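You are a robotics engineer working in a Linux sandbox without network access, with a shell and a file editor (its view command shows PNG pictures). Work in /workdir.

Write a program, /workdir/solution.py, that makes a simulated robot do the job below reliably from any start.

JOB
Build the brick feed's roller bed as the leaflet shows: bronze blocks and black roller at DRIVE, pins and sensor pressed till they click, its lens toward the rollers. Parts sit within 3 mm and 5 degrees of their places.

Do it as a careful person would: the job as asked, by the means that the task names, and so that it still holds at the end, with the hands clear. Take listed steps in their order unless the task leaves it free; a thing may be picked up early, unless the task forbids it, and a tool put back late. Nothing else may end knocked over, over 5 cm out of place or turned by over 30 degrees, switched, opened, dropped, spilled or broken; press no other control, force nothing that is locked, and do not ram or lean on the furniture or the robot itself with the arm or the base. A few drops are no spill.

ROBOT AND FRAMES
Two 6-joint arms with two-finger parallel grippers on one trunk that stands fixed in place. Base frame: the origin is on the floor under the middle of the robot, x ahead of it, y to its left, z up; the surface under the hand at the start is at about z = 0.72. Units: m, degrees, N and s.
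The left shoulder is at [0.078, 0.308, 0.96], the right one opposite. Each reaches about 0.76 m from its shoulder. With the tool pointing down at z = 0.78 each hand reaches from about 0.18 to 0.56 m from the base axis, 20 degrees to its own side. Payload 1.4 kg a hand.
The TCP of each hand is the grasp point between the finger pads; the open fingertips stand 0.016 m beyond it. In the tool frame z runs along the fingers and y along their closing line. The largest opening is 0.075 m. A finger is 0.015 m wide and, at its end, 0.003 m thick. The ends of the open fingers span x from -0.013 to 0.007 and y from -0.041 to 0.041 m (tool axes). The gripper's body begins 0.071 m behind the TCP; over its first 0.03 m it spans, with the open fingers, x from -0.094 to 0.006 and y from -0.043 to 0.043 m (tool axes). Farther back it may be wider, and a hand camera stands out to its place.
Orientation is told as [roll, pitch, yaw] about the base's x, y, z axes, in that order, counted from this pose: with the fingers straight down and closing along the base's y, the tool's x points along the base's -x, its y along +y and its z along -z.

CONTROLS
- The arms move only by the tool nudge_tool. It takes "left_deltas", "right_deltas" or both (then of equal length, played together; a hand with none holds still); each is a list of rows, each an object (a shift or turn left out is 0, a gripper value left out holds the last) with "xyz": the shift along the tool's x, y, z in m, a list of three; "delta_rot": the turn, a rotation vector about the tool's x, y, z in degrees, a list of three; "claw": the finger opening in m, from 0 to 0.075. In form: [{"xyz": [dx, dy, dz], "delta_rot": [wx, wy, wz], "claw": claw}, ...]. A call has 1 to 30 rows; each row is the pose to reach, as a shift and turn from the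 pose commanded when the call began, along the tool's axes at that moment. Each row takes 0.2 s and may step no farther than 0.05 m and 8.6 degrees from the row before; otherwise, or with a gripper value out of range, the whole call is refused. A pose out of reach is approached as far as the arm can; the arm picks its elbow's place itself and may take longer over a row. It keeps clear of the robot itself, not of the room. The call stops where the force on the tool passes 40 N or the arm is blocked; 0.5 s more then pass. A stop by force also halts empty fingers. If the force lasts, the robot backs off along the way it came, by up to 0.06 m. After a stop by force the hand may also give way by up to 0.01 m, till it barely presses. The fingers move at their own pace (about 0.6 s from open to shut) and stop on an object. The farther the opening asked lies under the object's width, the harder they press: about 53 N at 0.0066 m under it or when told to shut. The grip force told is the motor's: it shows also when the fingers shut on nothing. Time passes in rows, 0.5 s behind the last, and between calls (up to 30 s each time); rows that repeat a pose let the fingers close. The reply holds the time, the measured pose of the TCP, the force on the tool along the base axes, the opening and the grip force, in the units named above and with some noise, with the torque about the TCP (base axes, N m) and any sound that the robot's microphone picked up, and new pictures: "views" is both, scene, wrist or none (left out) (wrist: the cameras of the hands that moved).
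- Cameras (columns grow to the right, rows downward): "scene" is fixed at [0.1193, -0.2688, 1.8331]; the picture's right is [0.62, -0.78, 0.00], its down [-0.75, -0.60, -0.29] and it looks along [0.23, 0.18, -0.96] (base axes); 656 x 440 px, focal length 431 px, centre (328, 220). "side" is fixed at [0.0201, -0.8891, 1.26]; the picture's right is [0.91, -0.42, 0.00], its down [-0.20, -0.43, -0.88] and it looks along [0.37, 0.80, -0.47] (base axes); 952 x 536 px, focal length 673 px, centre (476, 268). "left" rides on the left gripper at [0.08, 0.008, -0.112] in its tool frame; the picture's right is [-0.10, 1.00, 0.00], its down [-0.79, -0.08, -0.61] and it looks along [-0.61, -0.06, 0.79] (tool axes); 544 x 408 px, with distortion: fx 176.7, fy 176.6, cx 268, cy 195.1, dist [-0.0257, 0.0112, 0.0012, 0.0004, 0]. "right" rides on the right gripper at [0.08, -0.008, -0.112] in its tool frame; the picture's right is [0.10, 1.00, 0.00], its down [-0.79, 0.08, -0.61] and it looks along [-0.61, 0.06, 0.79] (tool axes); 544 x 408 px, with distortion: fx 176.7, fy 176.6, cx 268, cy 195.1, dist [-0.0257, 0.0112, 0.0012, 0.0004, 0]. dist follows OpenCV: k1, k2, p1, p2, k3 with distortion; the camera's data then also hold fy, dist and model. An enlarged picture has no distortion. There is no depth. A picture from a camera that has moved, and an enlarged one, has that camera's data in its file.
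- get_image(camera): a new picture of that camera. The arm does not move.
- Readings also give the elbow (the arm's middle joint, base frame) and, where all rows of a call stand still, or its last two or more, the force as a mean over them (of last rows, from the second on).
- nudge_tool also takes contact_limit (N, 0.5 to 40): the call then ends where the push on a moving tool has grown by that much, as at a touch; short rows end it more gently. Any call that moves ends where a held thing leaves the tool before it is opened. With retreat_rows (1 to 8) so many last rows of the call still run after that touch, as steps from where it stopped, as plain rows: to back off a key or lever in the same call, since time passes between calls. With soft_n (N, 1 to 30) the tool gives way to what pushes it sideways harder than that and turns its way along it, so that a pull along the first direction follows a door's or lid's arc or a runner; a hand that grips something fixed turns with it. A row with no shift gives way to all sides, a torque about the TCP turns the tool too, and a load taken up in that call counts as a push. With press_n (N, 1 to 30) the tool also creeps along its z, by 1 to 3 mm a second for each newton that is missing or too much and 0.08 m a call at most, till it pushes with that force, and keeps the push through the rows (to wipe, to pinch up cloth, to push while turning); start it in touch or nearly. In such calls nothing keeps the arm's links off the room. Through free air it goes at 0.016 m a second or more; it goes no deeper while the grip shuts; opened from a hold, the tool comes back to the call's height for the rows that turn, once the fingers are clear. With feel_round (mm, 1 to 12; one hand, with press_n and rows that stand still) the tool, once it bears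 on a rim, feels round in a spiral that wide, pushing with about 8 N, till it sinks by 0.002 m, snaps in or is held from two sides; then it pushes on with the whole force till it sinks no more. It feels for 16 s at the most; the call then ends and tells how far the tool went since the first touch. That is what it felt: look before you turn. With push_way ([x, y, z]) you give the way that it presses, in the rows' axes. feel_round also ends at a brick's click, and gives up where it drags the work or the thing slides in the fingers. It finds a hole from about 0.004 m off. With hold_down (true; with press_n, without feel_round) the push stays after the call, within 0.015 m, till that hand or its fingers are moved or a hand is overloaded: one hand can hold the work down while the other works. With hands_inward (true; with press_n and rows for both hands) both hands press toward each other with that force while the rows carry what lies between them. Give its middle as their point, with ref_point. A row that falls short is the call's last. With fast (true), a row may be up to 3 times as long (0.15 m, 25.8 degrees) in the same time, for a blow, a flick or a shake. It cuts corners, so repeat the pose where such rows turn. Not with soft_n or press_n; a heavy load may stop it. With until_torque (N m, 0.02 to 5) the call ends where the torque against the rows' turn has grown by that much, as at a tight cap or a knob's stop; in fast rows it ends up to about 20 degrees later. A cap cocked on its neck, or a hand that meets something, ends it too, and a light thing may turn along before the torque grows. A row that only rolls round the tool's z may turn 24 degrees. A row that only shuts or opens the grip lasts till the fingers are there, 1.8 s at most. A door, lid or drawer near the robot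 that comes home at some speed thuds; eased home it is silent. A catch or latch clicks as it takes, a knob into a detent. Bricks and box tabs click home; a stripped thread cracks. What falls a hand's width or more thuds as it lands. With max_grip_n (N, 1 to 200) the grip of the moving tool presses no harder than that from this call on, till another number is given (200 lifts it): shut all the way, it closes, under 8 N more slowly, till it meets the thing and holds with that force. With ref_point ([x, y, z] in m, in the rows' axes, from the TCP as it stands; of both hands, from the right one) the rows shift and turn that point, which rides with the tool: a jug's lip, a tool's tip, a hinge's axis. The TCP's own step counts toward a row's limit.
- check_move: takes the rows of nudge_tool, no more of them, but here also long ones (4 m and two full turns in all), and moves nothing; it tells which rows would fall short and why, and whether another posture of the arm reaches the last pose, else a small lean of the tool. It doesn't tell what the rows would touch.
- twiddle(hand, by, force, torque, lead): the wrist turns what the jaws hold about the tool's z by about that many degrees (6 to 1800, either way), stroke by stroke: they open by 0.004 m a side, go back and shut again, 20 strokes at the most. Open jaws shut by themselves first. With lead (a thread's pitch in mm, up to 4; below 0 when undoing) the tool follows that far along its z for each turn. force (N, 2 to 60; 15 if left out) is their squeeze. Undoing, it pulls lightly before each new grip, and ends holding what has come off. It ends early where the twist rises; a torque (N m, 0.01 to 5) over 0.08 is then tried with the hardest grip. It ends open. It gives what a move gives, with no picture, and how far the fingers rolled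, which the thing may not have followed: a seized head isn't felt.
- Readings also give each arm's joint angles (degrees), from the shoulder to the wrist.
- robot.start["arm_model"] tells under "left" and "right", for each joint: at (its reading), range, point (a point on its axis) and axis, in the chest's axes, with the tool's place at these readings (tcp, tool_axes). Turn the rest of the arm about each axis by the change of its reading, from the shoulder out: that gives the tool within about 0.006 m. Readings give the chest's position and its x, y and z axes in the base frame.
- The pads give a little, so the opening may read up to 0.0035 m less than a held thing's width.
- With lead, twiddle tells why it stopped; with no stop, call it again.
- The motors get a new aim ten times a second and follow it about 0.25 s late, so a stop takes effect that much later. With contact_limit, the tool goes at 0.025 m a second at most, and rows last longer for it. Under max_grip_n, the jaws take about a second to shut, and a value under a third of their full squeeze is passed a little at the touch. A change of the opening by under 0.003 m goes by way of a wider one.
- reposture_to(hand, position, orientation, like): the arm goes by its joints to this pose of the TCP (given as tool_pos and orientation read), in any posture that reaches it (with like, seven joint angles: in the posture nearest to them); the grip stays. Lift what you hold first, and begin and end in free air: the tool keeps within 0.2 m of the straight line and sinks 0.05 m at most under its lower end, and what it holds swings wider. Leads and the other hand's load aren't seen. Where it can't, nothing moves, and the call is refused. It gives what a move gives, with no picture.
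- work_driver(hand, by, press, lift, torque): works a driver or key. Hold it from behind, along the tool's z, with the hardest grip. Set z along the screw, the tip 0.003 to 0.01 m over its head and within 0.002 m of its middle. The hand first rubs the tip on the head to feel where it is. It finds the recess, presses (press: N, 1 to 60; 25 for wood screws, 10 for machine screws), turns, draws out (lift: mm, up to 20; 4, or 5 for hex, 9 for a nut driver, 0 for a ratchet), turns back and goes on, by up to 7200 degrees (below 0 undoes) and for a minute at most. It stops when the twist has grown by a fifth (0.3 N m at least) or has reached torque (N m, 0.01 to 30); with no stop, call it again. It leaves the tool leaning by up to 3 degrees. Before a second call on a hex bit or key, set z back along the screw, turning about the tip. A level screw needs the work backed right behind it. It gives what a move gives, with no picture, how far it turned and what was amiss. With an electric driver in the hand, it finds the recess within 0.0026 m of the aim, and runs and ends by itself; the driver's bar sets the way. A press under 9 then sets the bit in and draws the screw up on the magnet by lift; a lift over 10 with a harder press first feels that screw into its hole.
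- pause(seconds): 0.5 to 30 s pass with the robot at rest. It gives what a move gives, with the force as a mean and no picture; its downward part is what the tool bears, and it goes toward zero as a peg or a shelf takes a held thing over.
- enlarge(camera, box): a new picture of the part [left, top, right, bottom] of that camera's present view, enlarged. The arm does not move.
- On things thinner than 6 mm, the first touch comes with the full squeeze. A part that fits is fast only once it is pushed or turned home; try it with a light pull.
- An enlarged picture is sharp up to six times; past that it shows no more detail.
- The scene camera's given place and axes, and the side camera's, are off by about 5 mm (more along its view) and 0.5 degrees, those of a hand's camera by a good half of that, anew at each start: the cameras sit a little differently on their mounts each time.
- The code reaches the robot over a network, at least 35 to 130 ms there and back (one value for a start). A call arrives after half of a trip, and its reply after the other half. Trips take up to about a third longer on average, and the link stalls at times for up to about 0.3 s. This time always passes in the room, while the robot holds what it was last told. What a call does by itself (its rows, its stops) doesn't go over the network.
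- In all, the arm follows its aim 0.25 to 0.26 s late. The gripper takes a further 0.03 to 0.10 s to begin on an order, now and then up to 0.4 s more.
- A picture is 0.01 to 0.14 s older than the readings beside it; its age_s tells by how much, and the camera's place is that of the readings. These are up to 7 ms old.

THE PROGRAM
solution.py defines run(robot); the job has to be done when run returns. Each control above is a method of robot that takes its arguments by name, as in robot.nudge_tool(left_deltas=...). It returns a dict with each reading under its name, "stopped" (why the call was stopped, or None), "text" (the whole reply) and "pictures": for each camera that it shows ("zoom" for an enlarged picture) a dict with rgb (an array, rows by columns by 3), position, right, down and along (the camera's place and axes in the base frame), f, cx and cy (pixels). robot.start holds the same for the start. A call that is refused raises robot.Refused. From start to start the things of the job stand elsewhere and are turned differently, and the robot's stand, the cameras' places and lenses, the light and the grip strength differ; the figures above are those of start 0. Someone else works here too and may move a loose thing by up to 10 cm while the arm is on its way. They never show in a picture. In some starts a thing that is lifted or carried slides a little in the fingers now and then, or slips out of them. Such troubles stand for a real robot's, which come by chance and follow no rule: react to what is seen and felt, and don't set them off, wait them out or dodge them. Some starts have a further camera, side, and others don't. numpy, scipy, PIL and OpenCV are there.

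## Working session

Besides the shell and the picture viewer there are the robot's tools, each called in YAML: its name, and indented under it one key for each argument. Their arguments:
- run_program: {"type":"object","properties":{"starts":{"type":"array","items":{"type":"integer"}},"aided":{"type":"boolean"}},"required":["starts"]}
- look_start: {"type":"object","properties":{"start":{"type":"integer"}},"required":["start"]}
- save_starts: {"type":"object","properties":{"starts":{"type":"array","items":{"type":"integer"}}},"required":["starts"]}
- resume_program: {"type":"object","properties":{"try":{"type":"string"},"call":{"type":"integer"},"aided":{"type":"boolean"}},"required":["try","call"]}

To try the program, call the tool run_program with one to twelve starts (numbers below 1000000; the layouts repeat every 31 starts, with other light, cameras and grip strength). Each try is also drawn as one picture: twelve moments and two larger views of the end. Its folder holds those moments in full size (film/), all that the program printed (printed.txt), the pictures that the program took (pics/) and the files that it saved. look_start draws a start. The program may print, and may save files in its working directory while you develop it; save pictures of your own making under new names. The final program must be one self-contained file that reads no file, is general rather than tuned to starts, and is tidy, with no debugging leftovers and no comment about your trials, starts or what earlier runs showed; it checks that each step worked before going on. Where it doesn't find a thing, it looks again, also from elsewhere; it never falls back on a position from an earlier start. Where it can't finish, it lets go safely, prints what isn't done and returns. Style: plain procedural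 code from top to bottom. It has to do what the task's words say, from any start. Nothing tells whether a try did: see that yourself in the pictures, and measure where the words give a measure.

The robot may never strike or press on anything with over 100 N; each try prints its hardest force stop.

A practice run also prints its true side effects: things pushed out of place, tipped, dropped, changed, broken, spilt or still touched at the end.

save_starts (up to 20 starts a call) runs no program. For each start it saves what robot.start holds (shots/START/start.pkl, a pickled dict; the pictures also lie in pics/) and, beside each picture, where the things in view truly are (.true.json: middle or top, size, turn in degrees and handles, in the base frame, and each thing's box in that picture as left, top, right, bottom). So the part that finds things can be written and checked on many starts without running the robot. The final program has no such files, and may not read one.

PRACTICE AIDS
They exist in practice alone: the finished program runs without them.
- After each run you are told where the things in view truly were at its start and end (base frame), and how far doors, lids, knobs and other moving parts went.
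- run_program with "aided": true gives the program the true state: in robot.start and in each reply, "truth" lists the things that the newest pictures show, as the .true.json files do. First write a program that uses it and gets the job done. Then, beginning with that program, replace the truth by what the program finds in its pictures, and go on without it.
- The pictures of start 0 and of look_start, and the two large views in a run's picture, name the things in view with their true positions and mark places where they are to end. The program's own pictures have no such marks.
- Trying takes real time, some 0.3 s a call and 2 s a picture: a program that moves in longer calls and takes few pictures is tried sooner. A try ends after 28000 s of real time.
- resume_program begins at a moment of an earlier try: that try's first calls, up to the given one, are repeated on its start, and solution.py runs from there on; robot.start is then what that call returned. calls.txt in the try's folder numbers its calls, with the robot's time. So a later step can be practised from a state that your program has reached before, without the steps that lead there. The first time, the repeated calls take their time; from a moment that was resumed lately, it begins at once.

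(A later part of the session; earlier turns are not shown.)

```bash
cd /workdir && ls runs | tail -20; for s in 3 6 14; do echo "=== $s"; grep -E "BUILT|MISHAP|PUT" runs/015_start$s/log.txt | cut -c1-200 | tail -32; done
```

```text
013_start7
013_start8
013_start9
014_start1
014_start10
014_start12
014_start14
014_start15
014_start17
014_start18
014_start19
014_start3
014_start6
015_start1
015_start14
015_start16
015_start3
015_start6
015_start9
016_start9
=== 3
451 PUT right 0.39 [ 70.  -90.   61.8   4.7  -4.7 -89.9] q [ 7.  61.8 56.5 50.5 73.6 95.3]
470 BUILT nylon block
479 PUT right 0.06 [ 0. 90. 47.  0.  0.  0.] q [ 40.3  56.8  71.   21.2 110.3  33.1]
527 BUILT drive roller
538 PUT right 0.11 [ 0. 30. 47. 10. -0. -0.] q [27.2 57.6 66.2 34.9 85.6 27.8]
566 PUT right 0.28 [ 0. 30. 47. 20. -0. -0.] q [23.4 59.9 63.4 36.6 72.7 25.7]
615 BUILT steel roller
627 PUT right 0.00 [  0. -90.  47.   0.   0.   0.] q [17.2 55.3 69.8 42.1 90.9 15.6]
651 PUT right 0.11 [  0. -90.  47.  10.  -0.  -0.] q [13.7 58.9 63.8 47.5 79.9 12.9]
666 BUILT steel roller
675 PUT right 0.04 [  0.  -30.   47.    0.   15.7 179.3] q [24.4 56.3 67.  40.6 94.1 22.3]
694 BUILT steel roller
704 PUT left 0.36 [-70.   -0.   62.7  -3.9  -3.9  89.9] q [ 38.2  55.8  66.4  40.7  69.5 -49.4]
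722 BUILT bar
735 PUT right 0.60 [70.   0.  62.7 -3.9 -3.9 89.9] q [ 21.9  69.2  37.5  54.7  66.8 -68.3]
757 BUILT bar
766 PUT right 0.00 [ -70.  -122.    77.5    0.     0.     0. ] q [16.1 43.7 82.7 49.8 87.8  4.6]
786 BUILT pin
797 PUT left 0.13 [-70.  122.   77.5   0.    0.   40. ] q [ 52.3  59.3  82.5  44.4 146.9 -87.9]
816 BUILT pin
828 PUT right 0.45 [  70.  -122.    78.2   -0.9    4.9   20. ] q [ 10.2  41.1 120.2 -49.   79.4  -5.4]
867 MISHAP a pin is not in its place
918 PUT right 0.17 [  70.  -122.    77.5    0.     0.    50. ] q [  1.2  44.2 109.  -31.3  45.2 -27.6]
939 BUILT pin
939 MISHAP a pin can't be reached
964 MISHAP a pin can't be reached
988 MISHAP a pin can't be reached
1012 MISHAP a pin can't be reached
1037 MISHAP a pin can't be reached
1057 MISHAP a pin can't be reached
1076 MISHAP a pin can't be reached
1100 MISHAP a pin can't be reached
=== 6
96 BUILT bronze block
107 PUT left 0.31 [-70.   30.   61.8   4.7  -4.7 -89.9] q [ 31.8  54.3  70.4  31.4  63.  -53.7]
124 BUILT nylon block
135 PUT left 0.63 [-70.  -30.   61.8  -4.7  -4.7  89.9] q [ 32.3  56.4  76.3   8.1  49.3 -44.3]
160 PUT left 0.61 [-70.  -30.   61.8  -4.7  -4.7  89.9] q [ 32.7  55.7  78.1   5.2  50.5 -42.2]
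187 PUT left 0.93 [-70.  -30.   61.8  -4.7  -4.7  89.9] q [ 32.7  55.5  78.8   4.3  50.8 -41.6]
215 MISHAP a nylon block does not go in
257 PUT right 0.26 [-70.  -30.   61.8  -4.7  -4.7  89.9] q [ 27.6  47.9  76.8  41.9  80.4 -67.4]
273 BUILT nylon block
285 PUT left 0.58 [-70.  -90.   61.8  -4.7  -4.7  89.9] q [ 55.3  67.3  58.   11.7 135.1  36.3]
302 BUILT nylon block
312 PUT left 0.69 [70.  30.  61.8 -4.7 -4.7 89.9] q [ 34.6  75.2  37.6  22.1 115.4  23.7]
332 BUILT nylon block
362 PUT right 0.40 [ 70.  -90.   61.8  -4.7  -4.7  89.9] q [ 17.9  54.3  73.8   9.2 102.5   7.5]
381 BUILT nylon block
418 PUT right 0.41 [ 70.  -30.   61.8   4.7  -4.7 -89.9] q [ 25.1  57.3  70.9   6.5 109.9  12.3]
434 BUILT nylon block
444 PUT right 0.17 [ 0. 90. 47. 10. -0.  0.] q [ 35.7  62.7  61.7  19.3 103.8  28.5]
462 BUILT drive roller
472 PUT right 0.03 [  0. -90.  47.   0.   0. 180.] q [ 19.1  54.4  72.9  27.2 100.3  10.6]
513 PUT right 0.06 [  0.  -90.   47.   -0.  -15.7 179.3] q [15.8 52.3 77.8 21.7 90.6 11.4]
532 BUILT steel roller
535 MISHAP a steel roller is not where it was
581 PUT right 0.04 [  0. -30.  47.  20.  -0.  -0.] q [ 26.1  55.2  73.5  21.7 104.5  16.5]
627 BUILT steel roller
644 MISHAP a steel roller can't be reached
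677 MISHAP a steel roller is missing
710 MISHAP a steel roller is missing
743 MISHAP a steel roller is missing
776 MISHAP a steel roller is missing
809 MISHAP a steel roller is missing
840 MISHAP a steel roller can't be reached
=== 14
252 BUILT nylon block
288 PUT right 0.90 [ 70.  -90.   61.8   4.7  -4.7 -89.9] q [ 24.   51.2  76.6  16.4 103.1  18.2]
304 BUILT nylon block
313 PUT right 0.18 [ 0. 90. 47. 10.  0.  0.] q [ 41.3  62.6  59.2  26.3 101.9  39.3]
330 BUILT drive roller
346 PUT right 0.25 [ 0. 30. 47. 10.  0.  0.] q [33.1 67.7 45.7 47.3 90.4 32.9]
387 BUILT steel roller
397 PUT right 0.01 [  0. -90.  47.   0.   0.   0.] q [23.7 55.3 69.  40.  94.7 22. ]
417 PUT right 0.06 [  0. -90.  47. -10.  -0.   0.] q [ 27.9  55.8  68.8  39.9 106.1  22.9]
435 BUILT steel roller
445 PUT right 0.03 [  0. -30.  47.  10.   0.   0.] q [ 32.1  54.2  72.6  30.  103.4  28.1]
462 BUILT steel roller
473 PUT left 0.11 [-70.  -0.  62.   0.   0.  90.] q [ 34.6  52.3  71.2  43.3  68.9 -57.4]
489 BUILT bar
501 PUT right 0.42 [70.  0. 62.  0.  0. 90.] q [ 13.   72.1  39.8  51.8  41.  -70.7]
527 BUILT bar
538 PUT right 0.57 [  70.  -122.    78.2   -3.5    4.2   79.9] q [ -0.6  66.3  71.5  23.6  29.9 107.6]
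560 BUILT pin
573 PUT left 0.24 [ 70.  122.   77.5   0.    0.  -80. ] q [  4.9  64.9  58.1  46.3  52.1 104.6]
592 BUILT pin
603 PUT left 1.15 [-70.  122.   78.9   7.9   7.9 -89.8] q [  8.4  57.7  70.   63.1  30.3 -71.4]
634 BUILT pin
665 PUT right 0.40 [ -70.  -122.    77.5    0.     0.     0. ] q [ 40.6  31.9 121.8  -4.6 144.   54.7]
666 MISHAP stopped in row 26 (right hand): the held thing left the tool; the commanded pose is now the measured one
682 MISHAP a pin can't be reached
693 MISHAP a pin can't be reached
704 MISHAP a pin can't be reached
715 MISHAP a pin can't be reached
726 MISHAP a pin can't be reached
737 MISHAP a pin can't be reached
748 MISHAP a pin can't be reached
759 MISHAP a pin can't be reached
```

```bash
cd /workdir && grep -v "  see" runs/015_start3/log.txt | awk '$1>=470 && $1<=616' | cut -c1-190
```

```text
470 seat [ 0.1  0.3  0.2 -0.6  0.2 -0.6]
470 gap 0.38 False
470 gap 0.38 False
470 BUILT nylon block
470 checkpoint
470 plan drive roller 0 0.11 [ 408.3 -327.1  739.6]
472 TAKE right 0.14 lean 36.27 cant 0.32 open 52.40 q [  6.5  37.2 115.5  29.2 124.2  96.3]
476 grasp miss [-0.7 -0.4  0.9 -0.   0.2  0.1]
477   > nudge_tool r {'max_grip_n': 50} F [0.  0.7 2.7] w 35.40 g 54.90  
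479 in hand [-0.5 -0.5 -0.2  0.4 -0.1  0.3]
479 PUT right 0.06 [ 0. 90. 47.  0.  0.  0.] q [ 40.3  56.8  71.   21.2 110.3  33.1]
484 in hand [ 0.2  0.2 -0.6 -0.2 -0.   0. ]
489 hover [0. 0. 0.] [-0.5  0.  28.9] F [ 0.5 -0.2 -3.3] turn [-0.1  0.2  0. ]
490 push 22 [0. 0. 0.] -> [ 1.3  1.3 27.2] F [-1.1 -0.5 -2.2]
491 push 23.50 [-0.5 -0.5 -0.3] -> [-2.6 -2.  24.8] F [-0.3 -0.2 -2.9]
492 push 6.00 [-0.3 -0.3 -1. ] -> [-1.1 -0.3 21.2] F [-1.2 -0.4  2.6]
493 push 6.00 [ 0.  0. -3.] -> [-2.   0.9 20.9] F [-2.3 -2.5  5.1]
498 hover [ 2.3 -0.   0. ] [-0.4 -1.2 30.8] F [-2.7 -1.8 -3.2] turn [-0.4  0.5  0.2]
499 push 22 [0. 0. 0.] -> [ 0.2 -0.7 24.7] F [-1.1 -0.9 -2. ]
500 push 23.50 [ 0.7  0.2 -0.3] -> [ 4.   0.7 23.9] F [-0.1  0.  -3.4]
501 push 6.00 [ 0.4  0.1 -1. ] -> [ 4.6  1.6 22.2] F [-2.9 -1.4  2.5]
502 push 23.50 [-1.  -0.7 -0.3] -> [ 2.  -0.9 22.9] F [-0.7 -1.  -4. ]
503 push 6.00 [-0.3 -0.2 -3. ] -> [ 1.8 -0.2 20.1] F [-1.9 -0.8  6. ]
505 hover [-2.3  0.   0. ] [-3.1  0.5 30.6] F [-0.1 -0.3 -2.4] turn [0.  0.2 0.3]
506 push 22 [0. 0. 0.] -> [-3.6 -1.  25.9] F [-0.8 -0.7 -2.5]
507 push 23.50 [ 0.6  0.4 -0.3] -> [-1.8  2.1 27.5] F [-1.8 -1.  -2.6]
508 push 6.00 [ 0.3  0.2 -1. ] -> [-1.4  1.5 12. ] F [ 0.2  0.2 -1.5]
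509 push 23.50 [-0.6 -1.  -0.3] -> [-1.  -6.2 19.4] F [ 2.3  1.6 -5.5]
510 push 6.00 [-0.2 -0.3 -3. ] -> [-3.6 -3.7 11.1] F [-1.8 -2.9  1.4]
512 hover [0.  2.3 0. ] [ 0.2  1.8 31. ] F [ 1.6  1.9 -1.8] turn [ 0.2 -0.   0. ]
513 push 22 [0. 0. 0.] -> [-0.5  2.9 26.4] F [-0.7 -0.3 -2. ]
514 push 6.00 [ 0. -0. -1.] -> [ 0.8  3.  22.4] F [-2.1 -1.6  1.5]
515 push 6.00 [-0. -0. -3.] -> [ 1.4  2.4 20.9] F [-2.4 -1.9  4.4]
516 hover [-0.  -2.3  0. ] [ 0.6 -1.8 28.9] F [ 1.1  1.4 -3.8] turn [ 0.2 -0.1 -0.1]
517 push 22 [0. 0. 0.] -> [-1.2 -2.  23.9] F [ 0.  -0.3 -2.2]
518 push 23.50 [ 0.7 -0.2 -0.3] -> [ 0.8 -4.1 25.5] F [-1.7 -0.8 -2.8]
519 push 6.00 [ 0.4 -0.1 -1. ] -> [-0.7 -2.4  9.3] F [ 0.2  0.2 -2.4]
520 push 6.00 [ 0.  0. -3.] -> [-2.1 -1.   7.8] F [0.2 0.  0.2]
521 push 0 [-0. -0. -1.] -> [-2.7  1.   5.5] F [ 0.2 -0.5 -1.9]
522 in hand [ 0.1  0.2  0.3 -0.2 -0.  -0.2]
522 in at [-2.7  1.2  5.8]
524   > nudge_tool r {'max_grip_n': 200} F [ 1.4  0.  -0.8] w 44.40 g 0.10  
527 seat [-0.5 -0.5 -0.5 -0.2 -0.5  0.1]
527 gap 1.42 False
527 gap 1.42 False
527 BUILT drive roller
527 checkpoint
527 plan steel roller 0 0.02 [ 474.6 -327.   741.4]
530 TAKE right 0.07 lean 15.73 cant 0.01 open 52.40 q [ -5.3  45.7  94.4  38.9  72.5 -97.2]
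535 grasp miss [-1.7 -0.1 -0.3 -0.   0.3  0.1]
536   > nudge_tool r {'max_grip_n': 50} F [ 0.2  0.1 -0.2] w 35.10 g 55.20  
538 in hand [ 0.2  1.5 -1.2 -0.1 -0.6  0. ]
538 PUT right 0.11 [ 0. 30. 47. 10. -0. -0.] q [27.2 57.6 66.2 34.9 85.6 27.8]
544 in hand [-1.1 -0.1 -1.2 -0.  -0.   0. ]
546 hover [0. 0. 0.] [-0.1 -0.7 30. ] F [-1.8 -1.5 -2.1] turn [-0.2  0.  -0. ]
547 push 22 [0. 0. 0.] -> [ 0.7 -0.1 22.3] F [-1.1  1.1 -2.2]
548 push 6.00 [-0.  0. -1.] -> [ 3.1  0.2 20. ] F [-2.1 -0.2  4.8]
549 push 23.50 [-1.2 -0.1 -0.3] -> [ 0.3  0.7 21.6] F [ 0.3  0.3 -1.4]
550 push 6.00 [-0.4 -0.  -3. ] -> [ 0.3  0.4 16.3] F [-2.9 -1.3  4.3]
554 hover [ 2.3 -0.   0. ] [ 1.5 -0.2 29.8] F [-1.8 -1.  -1.5] turn [-0.2  0.1  0. ]
555 push 22 [0. 0. 0.] -> [ 3.8  1.1 22. ] F [ 0.7  0.2 -2.4]
556 push 23.50 [-0.6 -0.4 -0.3] -> [ 0.1 -1.3 22. ] F [-0.4 -1.5 -2.1]
557 push 6.00 [-0.3 -0.2 -1. ] -> [ 2.2 -0.1 16.7] F [-1.4 -1.3  2.8]
558 push 6.00 [ 0.  0. -3.] -> [ 1.8 -0.1 13.4] F [-4.1 -2.1  5.3]
561 hover [-2.3  0.   0. ] [-2.6 -0.4 28.7] F [ 1.9  0.5 -3.2] turn [-0.3  0.  -0.1]
562 push 22 [0. 0. 0.] -> [-1.4  0.1 25.2] F [-0.4 -0.5 -0.9]
563 push 6.00 [-0. -0. -1.] -> [-2.6 -0.5  8.7] F [-0.7  0.2 -1.7]
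564 push 6.00 [ 0.  0. -3.] -> [-2.6 -1.9  5.7] F [ 0.  -0.5  0.6]
565 push 0 [-0. -0. -1.] -> [-2.1 -2.1  5.2] F [-0.3 -0.7 -0.9]
566 in hand [ 1.1  0.5  0.9  0.  -6.  -1.5]
566 in at [-1.  -1.5 13.3]
566 PUT right 0.28 [ 0. 30. 47. 20. -0. -0.] q [23.4 59.9 63.4 36.6 72.7 25.7]
571 in hand [-0.4 -0.9  0.4  0.2  0.5  0.4]
572 hover [0. 0. 0.] [ 0.3  0.8 31.5] F [ 0.8 -0.1 -1.4] turn [ 0.1 -0.2  0.2]
573 push 22 [0. 0. 0.] -> [-0.8 -0.9 22.1] F [-2.3 -0.4 -2. ]
574 push 23.50 [ 0.5  0.5 -0.3] -> [ 3.1  2.3 25.6] F [ 0.5 -0.1 -2.3]
575 push 6.00 [ 0.3  0.3 -1. ] -> [ 3.   1.5 21.7] F [-1.8 -0.5  3.9]
576 push 23.50 [-1.1 -0.5 -0.3] -> [-0.6  0.8 23. ] F [-0.7 -0.3 -1.1]
577 push 6.00 [-0.4 -0.2 -3. ] -> [ 0.5  0.9 18.9] F [-1.1  0.7  4.6]
582 hover [2.2 2.2 0. ] [ 3.8  2.8 32.7] F [-2.4 -0.9 -2.2] turn [ 0.2 -0.3 -0.1]
583 push 22 [0. 0. 0.] -> [ 2.6  2.4 23.2] F [-1.8 -1.6 -0.9]
584 push 6.00 [-0. -0. -1.] -> [ 4.4  3.7 21.4] F [-1.  -0.9  3.5]
585 push 23.50 [-1.  -0.7 -0.3] -> [-3.  -0.4 23.6] F [-2.9 -0.9 -1.4]
586 push 6.00 [-0.3 -0.2 -3. ] -> [-2.7 -0.2  1.3] F [-2.1 -0.1 -0.5]
587 push 0 [-0. -0. -1.] -> [-2.7  0.8  1.9] F [1.7 0.  0.4]
588 in hand [-0.5  0.1  0.3  0.2 -2.  -0.7]
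588 in at [-3.1  0.9  4.2]
590   > nudge_tool r {'max_grip_n': 200} F [-0.2  0.3 -0.2] w 44.10 g 0.10  
593 seat [-1.3  0.8 -0.3 -0.1 -1.  -0.8]
593 gap 2.68 False
593 HOME right 0.18 q [31.5 50.8 72.4 29.9 95.  13.6]
600 press 1.50 [-2.3 -0.7  0.8] F [-1.2 -0.2  2.8]
601 press 4 [-2.5 -0.9 -0.2] F [-0.6  0.   5.7]
605 seat [-0.2  1.  -1.  -0.4 -0.9 -0.7]
605 gap 2.49 False
605 HOME right 0.18 q [31.7 51.1 72.  29.9 95.1 13.7]
610 press 1.50 [-2.6 -0.4  1.5] F [-0.9 -0.5  2.5]
611 press 4 [-2.5 -0.9  0.4] F [-0.7 -0.4  7.6]
615 seat [-0.4  1.1 -0.9  0.2 -0.7 -0.6]
615 BUILT steel roller
615 checkpoint
615 plan steel roller 0 0.02 [ 540.  -327.4  742.2]
```

```bash
cd /workdir && grep -v "  see" runs/015_start6/log.txt | awk '$1>=40 && $1<=200' | grep -E "PUT|hover|push|in at|BUILT|gap" | cut -c1-150 | head -80
```

```text
44 hover [0. 0. 0.] [-4.3 -0.2 29.8] F [-1.4  0.7 -0.2] turn [ 0.   0.3 -0.2]
45 push 22.70 [0. 0. 0.] -> [-2.2 -1.1 24.2] F [0.1 0.  0.3]
46 push 24.20 [ 0.7  0.  -0.3] -> [ 2.4 -0.3 23.6] F [-2.2  0.3  0.6]
47 push 19.50 [ 0.4  0.  -1. ] -> [ 1.8  0.4 16.4] F [-2.   1.2 -0.1]
48 push 13 [-0. -0. -1.] -> [1.4 1.3 8.5] F [-1.9  1.4 -1.5]
49 in at [1.7 1.7 8.7]
54 gap 0.58 False
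54 gap 0.58 False
54 BUILT bronze block
80 PUT left 0.68 [ 70.   90.   61.8   4.7  -4.7 -89.9] q [ 29.7  63.8  61.7   8.5 112.2  19.4]
86 hover [0. 0. 0.] [-3.9  0.2 31.6] F [-0.4 -0.7 -0.7] turn [0.2 0.3 0.1]
87 push 22.70 [0. 0. 0.] -> [-1.6 -0.4 23.9] F [ 0.7  0.9 -0.7]
88 push 24.20 [ 0.7  0.  -0.3] -> [ 0.4  0.6 21.9] F [-2.3  1.   0.1]
89 push 19.50 [ 0.4  0.  -1. ] -> [-0.1  0.3 17.4] F [ 1.1 -1.2  0.1]
90 push 13 [-0. -0. -1.] -> [ 0.4  0.5 16.4] F [-3.   2.5  1.5]
91 in at [ 0.3  0.3 16. ]
96 gap 0.38 False
96 gap 0.38 False
96 BUILT bronze block
107 PUT left 0.31 [-70.   30.   61.8   4.7  -4.7 -89.9] q [ 31.8  54.3  70.4  31.4  63.  -53.7]
114 hover [0. 0. 0.] [-3.2 -0.1 29.6] F [-0.9  0.7  0.3] turn [ 0.1 -0.  -0.2]
115 push 22.70 [0. 0. 0.] -> [-3.5  0.3 25. ] F [0.3 0.  2.6]
116 push 24.20 [ 0.7  0.  -0.3] -> [ 3.1  0.8 24.4] F [-3.   1.3  0.4]
117 push 19.50 [ 0.4  0.  -1. ] -> [ 2.   1.1 18.6] F [ 0.9 -0.1  0.3]
118 push 13 [-0. -0. -1.] -> [ 1.9  1.9 10.2] F [-2.   1.   0.2]
119 in at [ 1.9  2.4 10.1]
124 gap 0.54 False
124 gap 0.54 False
124 BUILT nylon block
135 PUT left 0.63 [-70.  -30.   61.8  -4.7  -4.7  89.9] q [ 32.3  56.4  76.3   8.1  49.3 -44.3]
141 hover [0. 0. 0.] [-3.8 -0.3 28.5] F [ 1.2 -0.8 -2.5] turn [-0.1  0.3 -0.1]
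142 push 22.70 [0. 0. 0.] -> [-2.2 -1.1 26.7] F [-0.6 -0.5  1. ]
143 push 24.20 [ 0.7  0.  -0.3] -> [ 2.2  0.4 25.2] F [-2.3  0.6  0.2]
144 push 19.50 [ 0.4  0.  -1. ] -> [ 1.3 -0.  24. ] F [-2.7  2.2  1.7]
145 push 24.20 [ 1.2  0.  -0.3] -> [ 2.7  1.  24.8] F [-1.7 -0.3  1.1]
146 push 19.50 [ 0.4  0.  -2. ] -> [ 0.9  0.5 23. ] F [-1.7  1.8  3.8]
148 hover [-0.   2.3  0. ] [-3.2  2.1 29. ] F [ 1.1 -1.  -0.4] turn [ 0.  -0.  -0.1]
149 push 22.70 [0. 0. 0.] -> [-3.2  1.2 27.9] F [-1.   0.8 -0.9]
150 push 24.20 [ 0.7  0.  -0.3] -> [ 3.5  2.2 28.5] F [-0.1  1.   0.7]
151 push 19.50 [ 0.4  0.  -1. ] -> [ 1.7  1.7 25. ] F [0.9 0.2 1.1]
152 push 24.20 [ 1.2  0.  -0.3] -> [ 3.2  2.4 26. ] F [-1.6 -0.4 -0.3]
153 push 19.50 [ 0.4  0.  -2. ] -> [ 1.6  2.1 24.5] F [-0.8 -0.2  2.7]
155 hover [ 0.  -2.3  0. ] [-3.  -2.1 31.1] F [ 0.4  0.6 -0.1] turn [0.  0.1 0.1]
156 push 22.70 [0. 0. 0.] -> [-1.1 -3.2 29.2] F [-2.4  2.7  0.6]
157 push 24.20 [ 0.7  0.  -0.3] -> [ 5.1 -2.1 29.2] F [-1.6  0.8 -0.7]
158 push 19.50 [ 0.4  0.  -1. ] -> [ 2.9 -2.3 25.2] F [-1.9  0.9  1.3]
159 push 24.20 [ 1.2  0.  -0.3] -> [ 8.5 -1.6 28.3] F [-1.8  0.2  0.2]
160 push 19.50 [ 0.4  0.  -2. ] -> [ 3.9 -1.4 24.7] F [ 0.5 -0.5  2.1]
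160 PUT left 0.61 [-70.  -30.   61.8  -4.7  -4.7  89.9] q [ 32.7  55.7  78.1   5.2  50.5 -42.2]
164 hover [0. 0. 0.] [-2.6 -0.4 32.9] F [ 0.6 -0.2 -0.3] turn [-0.   0.1  0. ]
165 push 22.70 [0. 0. 0.] -> [-0.2 -2.3 31.4] F [-0.7 -0.6  0.7]
166 push 24.20 [ 0.7  0.  -0.3] -> [ 5.2 -0.8 31.1] F [-2.   0.6  0.8]
167 push 19.50 [ 0.4  0.  -1. ] -> [ 2.9 -0.2 24.8] F [-0.8 -0.3 -0.1]
168 push 24.20 [ 1.2  0.  -0.3] -> [10.2 -0.2 28.7] F [-0.6 -0.2 -0.4]
169 push 19.50 [ 0.4  0.  -2. ] -> [ 4.9 -1.2 24.6] F [-0.1 -1.3  2.4]
174 hover [-0.   3.1  0. ] [-3.2  1.7 32.4] F [-1.2 -0.5  0.6] turn [-0.1 -0.2 -0.1]
175 push 22.70 [0. 0. 0.] -> [-3.  2. 25.] F [-0.5  0.5  1.3]
176 push 24.20 [ 0.7  0.  -0.3] -> [ 2.3  3.1 24.6] F [-2.4  1.2  1. ]
177 push 19.50 [ 0.4  0.  -1. ] -> [ 1.7  2.8 24. ] F [0.  0.  2.7]
178 push 24.20 [ 1.2  0.  -0.3] -> [ 2.6  2.9 25.2] F [-1.1 -0.1 -0.3]
179 push 19.50 [ 0.4  0.  -2. ] -> [ 1.4  3.7 23.3] F [-2.1  0.8  3.6]
182 hover [ 0.  -3.1  0. ] [-3.2 -2.7 30.6] F [-0.6 -1.1 -0.3] turn [0.1 0.1 0.2]
183 push 22.70 [0. 0. 0.] -> [-1.5 -4.4 28.7] F [-0.3 -0.1  0. ]
184 push 24.20 [ 0.7  0.  -0.3] -> [ 4.5 -2.3 26.5] F [-2.   0.  -0.5]
185 push 19.50 [ 0.4  0.  -1. ] -> [ 3.6 -3.4 24.9] F [-0.1  0.9  2.5]
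186 push 24.20 [ 1.2  0.  -0.3] -> [ 8.8 -2.  27.1] F [ 0.4 -0.5 -0.7]
187 push 19.50 [ 0.4  0.  -2. ] -> [ 4.6 -3.1 24.7] F [-0.1  0.4  2.9]
187 PUT left 0.93 [-70.  -30.   61.8  -4.7  -4.7  89.9] q [ 32.7  55.5  78.8   4.3  50.8 -41.6]
192 hover [0. 0. 0.] [-3.4  0.1 30.8] F [ 0.9 -0.1 -0.3] turn [0.1 0.  0. ]
193 push 22.70 [0. 0. 0.] -> [-2.7 -0.6 27.6] F [-0.3  0.6  0.6]
194 push 24.20 [ 0.7  0.  -0.3] -> [ 4.3 -0.3 28. ] F [-1.7  1.3  0.4]
195 push 19.50 [ 0.4  0.  -1. ] -> [ 2.2  0.3 24.5] F [-0.4  0.   1.9]
196 push 24.20 [ 1.2  0.  -0.3] -> [ 6.2  0.8 26.3] F [ 1.  -0.5 -1.2]
197 push 19.50 [ 0.4  0.  -2. ] -> [ 4.  -0.8 24.1] F [-0.5 -0.3  2.6]
```

```bash
cd /workdir && grep -v "  see" runs/015_start3/log.txt | awk '$1>=757 && $1<=940' | cut -c1-170 | head -110
```

```text
757 seat [ 1.   1.3 -0.2 -0.5  0.4  0.2]
757 gap 2.10 False
757 gap 2.10 False
757 BUILT bar
757 checkpoint
757 plan pin 0 0.08 [379.6 -57.  750.8]
759 TAKE right 0.13 lean 1.39 cant -0.03 open 28.50 q [35.  48.7 85.6 43.8 87.4 24.6]
763 grasp miss [-0.6 -0.7  1.1 -0.2  0.1 -0.1]
764   > nudge_tool r {'max_grip_n': 40} F [ 1.2 -0.9  1.8] w 15.00 g 32.70  
766 in hand [ 1.2  0.1 -0.8 -0.4  0.8  0.1]
766 PUT right 0.00 [ -70.  -122.    77.5    0.     0.     0. ] q [16.1 43.7 82.7 49.8 87.8  4.6]
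771 in hand [-0.6  0.   0.2  0.2 -0.2  0.3]
775 hover [0. 0. 0.] [ 0.3  0.6 24.4] F [ 0.3 -0.1 -1.1] turn [ 0.  -0.1  0.1]
776 push 16.50 [0. 0. 0.] -> [-0.5 -0.5 17.1] F [-1.1  0.2  0. ]
777 push 13.00 [ 0.  0. -1.] -> [-0.4  0.2 12.2] F [0.5 0.5 1.3]
778 press 3 [-0.4 -0.1  2.5] F [-1.5 -0.1  4.1]
779 press 7 [-0.4 -0.1  0.8] F [0.8 0.2 8.9]
780   > nudge_tool r {} F [0.6 0.9 7.8] w 15.00 g 33.00  heard: snap
780 press 11 [-0.9 -0.7 -3.8] F [0.6 0.9 7.8]
783   > nudge_tool r {'max_grip_n': 200} F [-1.1  0.1 -0.8] w 23.90 g 0.00  
786 seat [ 0.2  0.4  0.5 -0.1 -0.3 -0. ]
786 gap 0.61 True
786 gap 0.61 True
786 BUILT pin
786 checkpoint
786 plan pin 0 0.41 [375.3  73.1 727.9]
789 TAKE left 0.43 lean 34.45 cant 0.03 open 28.50 q [ 32.3  34.  130.4 -14.   83.6 -11.5]
794 grasp miss [-1.8  1.6  0.2  0.1  0.1 -0. ]
795   > nudge_tool l {'max_grip_n': 40} F [-0.8  0.3  0.3] w 14.60 g 32.70  
797 in hand [ 1.3 -0.6 -0.2 -0.5 -0.5 -0.1]
797 PUT left 0.13 [-70.  122.   77.5   0.    0.   40. ] q [ 52.3  59.3  82.5  44.4 146.9 -87.9]
803 in hand [ 1.7  1.9 -1.3 -0.6  0.4  0.7]
805 hover [0. 0. 0.] [ 0.3 -0.2 23.3] F [ 0.4  1.3 -0.4] turn [ 0.   0.1 -0.1]
806 push 16.50 [0. 0. 0.] -> [ 0.2 -0.3 18.3] F [-1.1  0.5  1.1]
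807 push 13.00 [-0.  0. -1.] -> [ 0.4  0.2 15. ] F [-0.8  1.9  2. ]
808 press 3 [-0.4  0.   6. ] F [-0.7 -1.6  6. ]
809 press 7 [-0.6  1.   3.3] F [-1.2  0.8  9.1]
810   > nudge_tool l {} F [ 0.   1.  11.3] w 14.60 g 33.20  heard: snap
810 press 11 [-1.2  1.3 -1.7] F [ 0.   1.  11.3]
813   > nudge_tool l {'max_grip_n': 200} F [-0.9  0.8  0. ] w 23.60 g 0.10  
816 seat [-0.3  0.   2.2  1.4  0.1  0. ]
816 gap 1.26 True
816 gap 1.26 True
816 BUILT pin
816 checkpoint
816 plan pin 0 0.49 [288.8 -44.8 727.6]
820 TAKE right 0.50 lean 20.22 cant 0.18 open 32.40 q [38.1 53.6 90.2 49.2 74.7 36.9]
825 grasp miss [ 0.1  0.2  0.4  0.2 -0.3 -0.1]
826   > nudge_tool r {'max_grip_n': 40} F [ 0.2 -0.8  1. ] w 15.00 g 32.90  
828 in hand [-0.1 -0.4  2.   0.8 -0.   0.3]
828 PUT right 0.45 [  70.  -122.    78.2   -0.9    4.9   20. ] q [ 10.2  41.1 120.2 -49.   79.4  -5.4]
834 in hand [0.  0.4 0.  0.1 0.2 0.4]
835 hover [0. 0. 0.] [-0.5  0.5 25.4] F [ 0.5 -0.1  1.2] turn [0.1 0.2 0.2]
836 push 16.50 [0. 0. 0.] -> [ 0.7  0.  18. ] F [-1.3 -0.5  2. ]
837 push 13.00 [-0. -0. -1.] -> [ 1.8  0.1 16.9] F [-1.6  0.1  4.5]
838 push 18.00 [-1.2 -0.1 -0.3] -> [-0.4  0.8 17.8] F [ 1.   0.4 -0.7]
839 push 13.00 [-0.4 -0.  -3. ] -> [-0.2 -0.1 15.3] F [-1.4 -0.7  5.1]
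840 hover [2.1 0.9 0. ] [ 1.7  0.2 23. ] F [ 0.6 -1.7 -1. ] turn [-0.1 -0.3  0. ]
841 push 16.50 [0. 0. 0.] -> [ 1.6  0.1 16.6] F [-2.6 -0.7  0.7]
842 push 13.00 [ 0.  0. -1.] -> [ 2.1  0.2 15.6] F [-1.4  0.1  1.7]
843 push 13.00 [ 0.  0. -3.] -> [ 2.2  0.3 14.8] F [-1.9 -0.1  4.5]
844 press 3 [ 3.9 -1.1  1.9] F [4.3 0.7 1.5]
845 press 7 [ 2.3 -1.9 -2.9] F [7.  1.2 2.8]
846   > nudge_tool r {} F [-0.1  0.5  0. ] w 14.90 g 33.10 STOP stops so far: 1 | stopped in row 5 (right hand): the arm was blocked (hand on something outside); the comm
849 in hand [-1.3 -0.8 -0.5  0.3 -0.9  0.2]
849 in at [ 5.2 -2.7  0.9]
851   > nudge_tool r {'max_grip_n': 200} F [-1.2  0.2 -0.5] w 24.00 g 0.00  stops so far: 1
854 seat [10.4 -0.1 -0.3  0.5  5.2  8.2]
854 gap 6.61 False
854 HOME right 0.24 q [13.1 49.8 72.3 26.1 94.7  9.5]
859 press 1.50 [-6.4 -1.1 -8.5] F [-1.1 -0.9 -0.3]
860 press 6 [-13.1  -2.3 -16.2] F [0.1 0.2 3.7]
861 press 11 [-13.9  -2.3 -18.4] F [-1.7  0.2  7.5]
862 press 16 [-15.5  -2.9 -20. ] F [ 0.9  0.  13.1]
863 press 21 [-16.3  -3.6 -21.7] F [ 1.4  0.5 18. ]
867 seat [14.6 -3.4 11.7  0.2 24.3 -4.5]
867 MISHAP a pin is not in its place
869   > nudge_tool r {'max_grip_n': 200} F [-2.   0.3  0.3] w 50.90 g 0.00  stops so far: 1
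870   > nudge_tool r {'contact_limit': 30} F [ 0.5  0.  -0.9] w 50.90 g 0.10  stops so far: 1
887 plan pin 0 0.52 [ 627.7 -185.9  738. ]
890 checkpoint
890 plan pin 0 inf [ 360.2 -172.9  727.5]
890 plan pin 1 1.40 [ 360.2 -172.9  727.5]
893 TAKE right 1.35 lean 9.47 cant 0.50 open 32.40 q [ 23.6  32.7 122.7  12.8  85.2 -15.3]
899 grasp miss [ 0.1  0.  -0.9  0.2  0.  -0. ]
900   > nudge_tool r {'max_grip_n': 40} F [-0.2  0.6  1.1] w 14.80 g 36.70  stops so far: 1
902 in hand [ 0.6 -0.1 -0.2  1.3  0.5 -0.1]
902 direct inf roundabout 1.29
904 in hand [-0.2 -0.1 -0.1  0.   1.   0.1]
906 set down [-0.8 -1.1  1.7  0.   0.2 -0.3]
908   > nudge_tool r {'max_grip_n': 200} F [ 0.   0.3 -0.7] w 24.20 g 0.00  stops so far: 1
909 checkpoint
909 plan pin 0 0.30 [309.6 -61.  727.8]
911 TAKE right 0.32 lean 24.16 cant 1.60 open 32.40 q [ 55.4  59.6  79.5  59.2 100.2 -34.5]
915 grasp miss [ 0.3  0.   0.1 -0.1  0.  -0.3]
916   > nudge_tool r {'max_grip_n': 40} F [-0.2  0.1  1.7] w 14.70 g 33.40  stops so far: 1
918 in hand [ 0.4 -0.1  3.3 -0.2  0.2 -0.6]
918 PUT right 0.17 [  70.  -122.    77.5    0.     0.    50. ] q [  1.2  44.2 109.  -31.3  45.2 -27.6]
924 in hand [ 0.1  0.1 -0.3 -0.3 -0.3  0.2]
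925 hover [0. 0. 0.] [ 0.2 -0.1 25.9] F [-0.1  0.2  1.3] turn [-0.3 -0.3  0.1]
926 push 16.50 [0. 0. 0.] -> [ 1.6 -0.2 17.8] F [-0.8 -0.2  1.1]
927 push 18.00 [-0.7  0.1 -0.3] -> [-1.4  2.8 17.5] F [ 0.6 -1.2 -0.7]
928 push 13.00 [-0.4  0.  -1. ] -> [-3.8 -0.8  7.1] F [-0.1  0.6  0.9]
929 press 3 [0.8 0.2 1.3] F [-0.3 -0.3  5.4]
930 press 7 [ 0.6 -1.9 -1.6] F [0.  0.8 7.5]
931 press 11 [-0.6 -2.2 -4.7] F [ 1.2  0.2 10.6]
932   > nudge_tool r {} F [-1.9  0.5  1.8] w 14.70 g 32.90 STOP heard: snap | stops so far: 2 | stopped in row 5 (right hand): the arm was blocked; the commanded pose is 
936   > nudge_tool r {'max_grip_n': 200} F [-0.7  0.2  0.2] w 23.90 g 0.00  stops so far: 2
939 seat [-1.4 -0.8  0.3 -0.3 -0.6 -0.3]
939 gap 1.01 True
```

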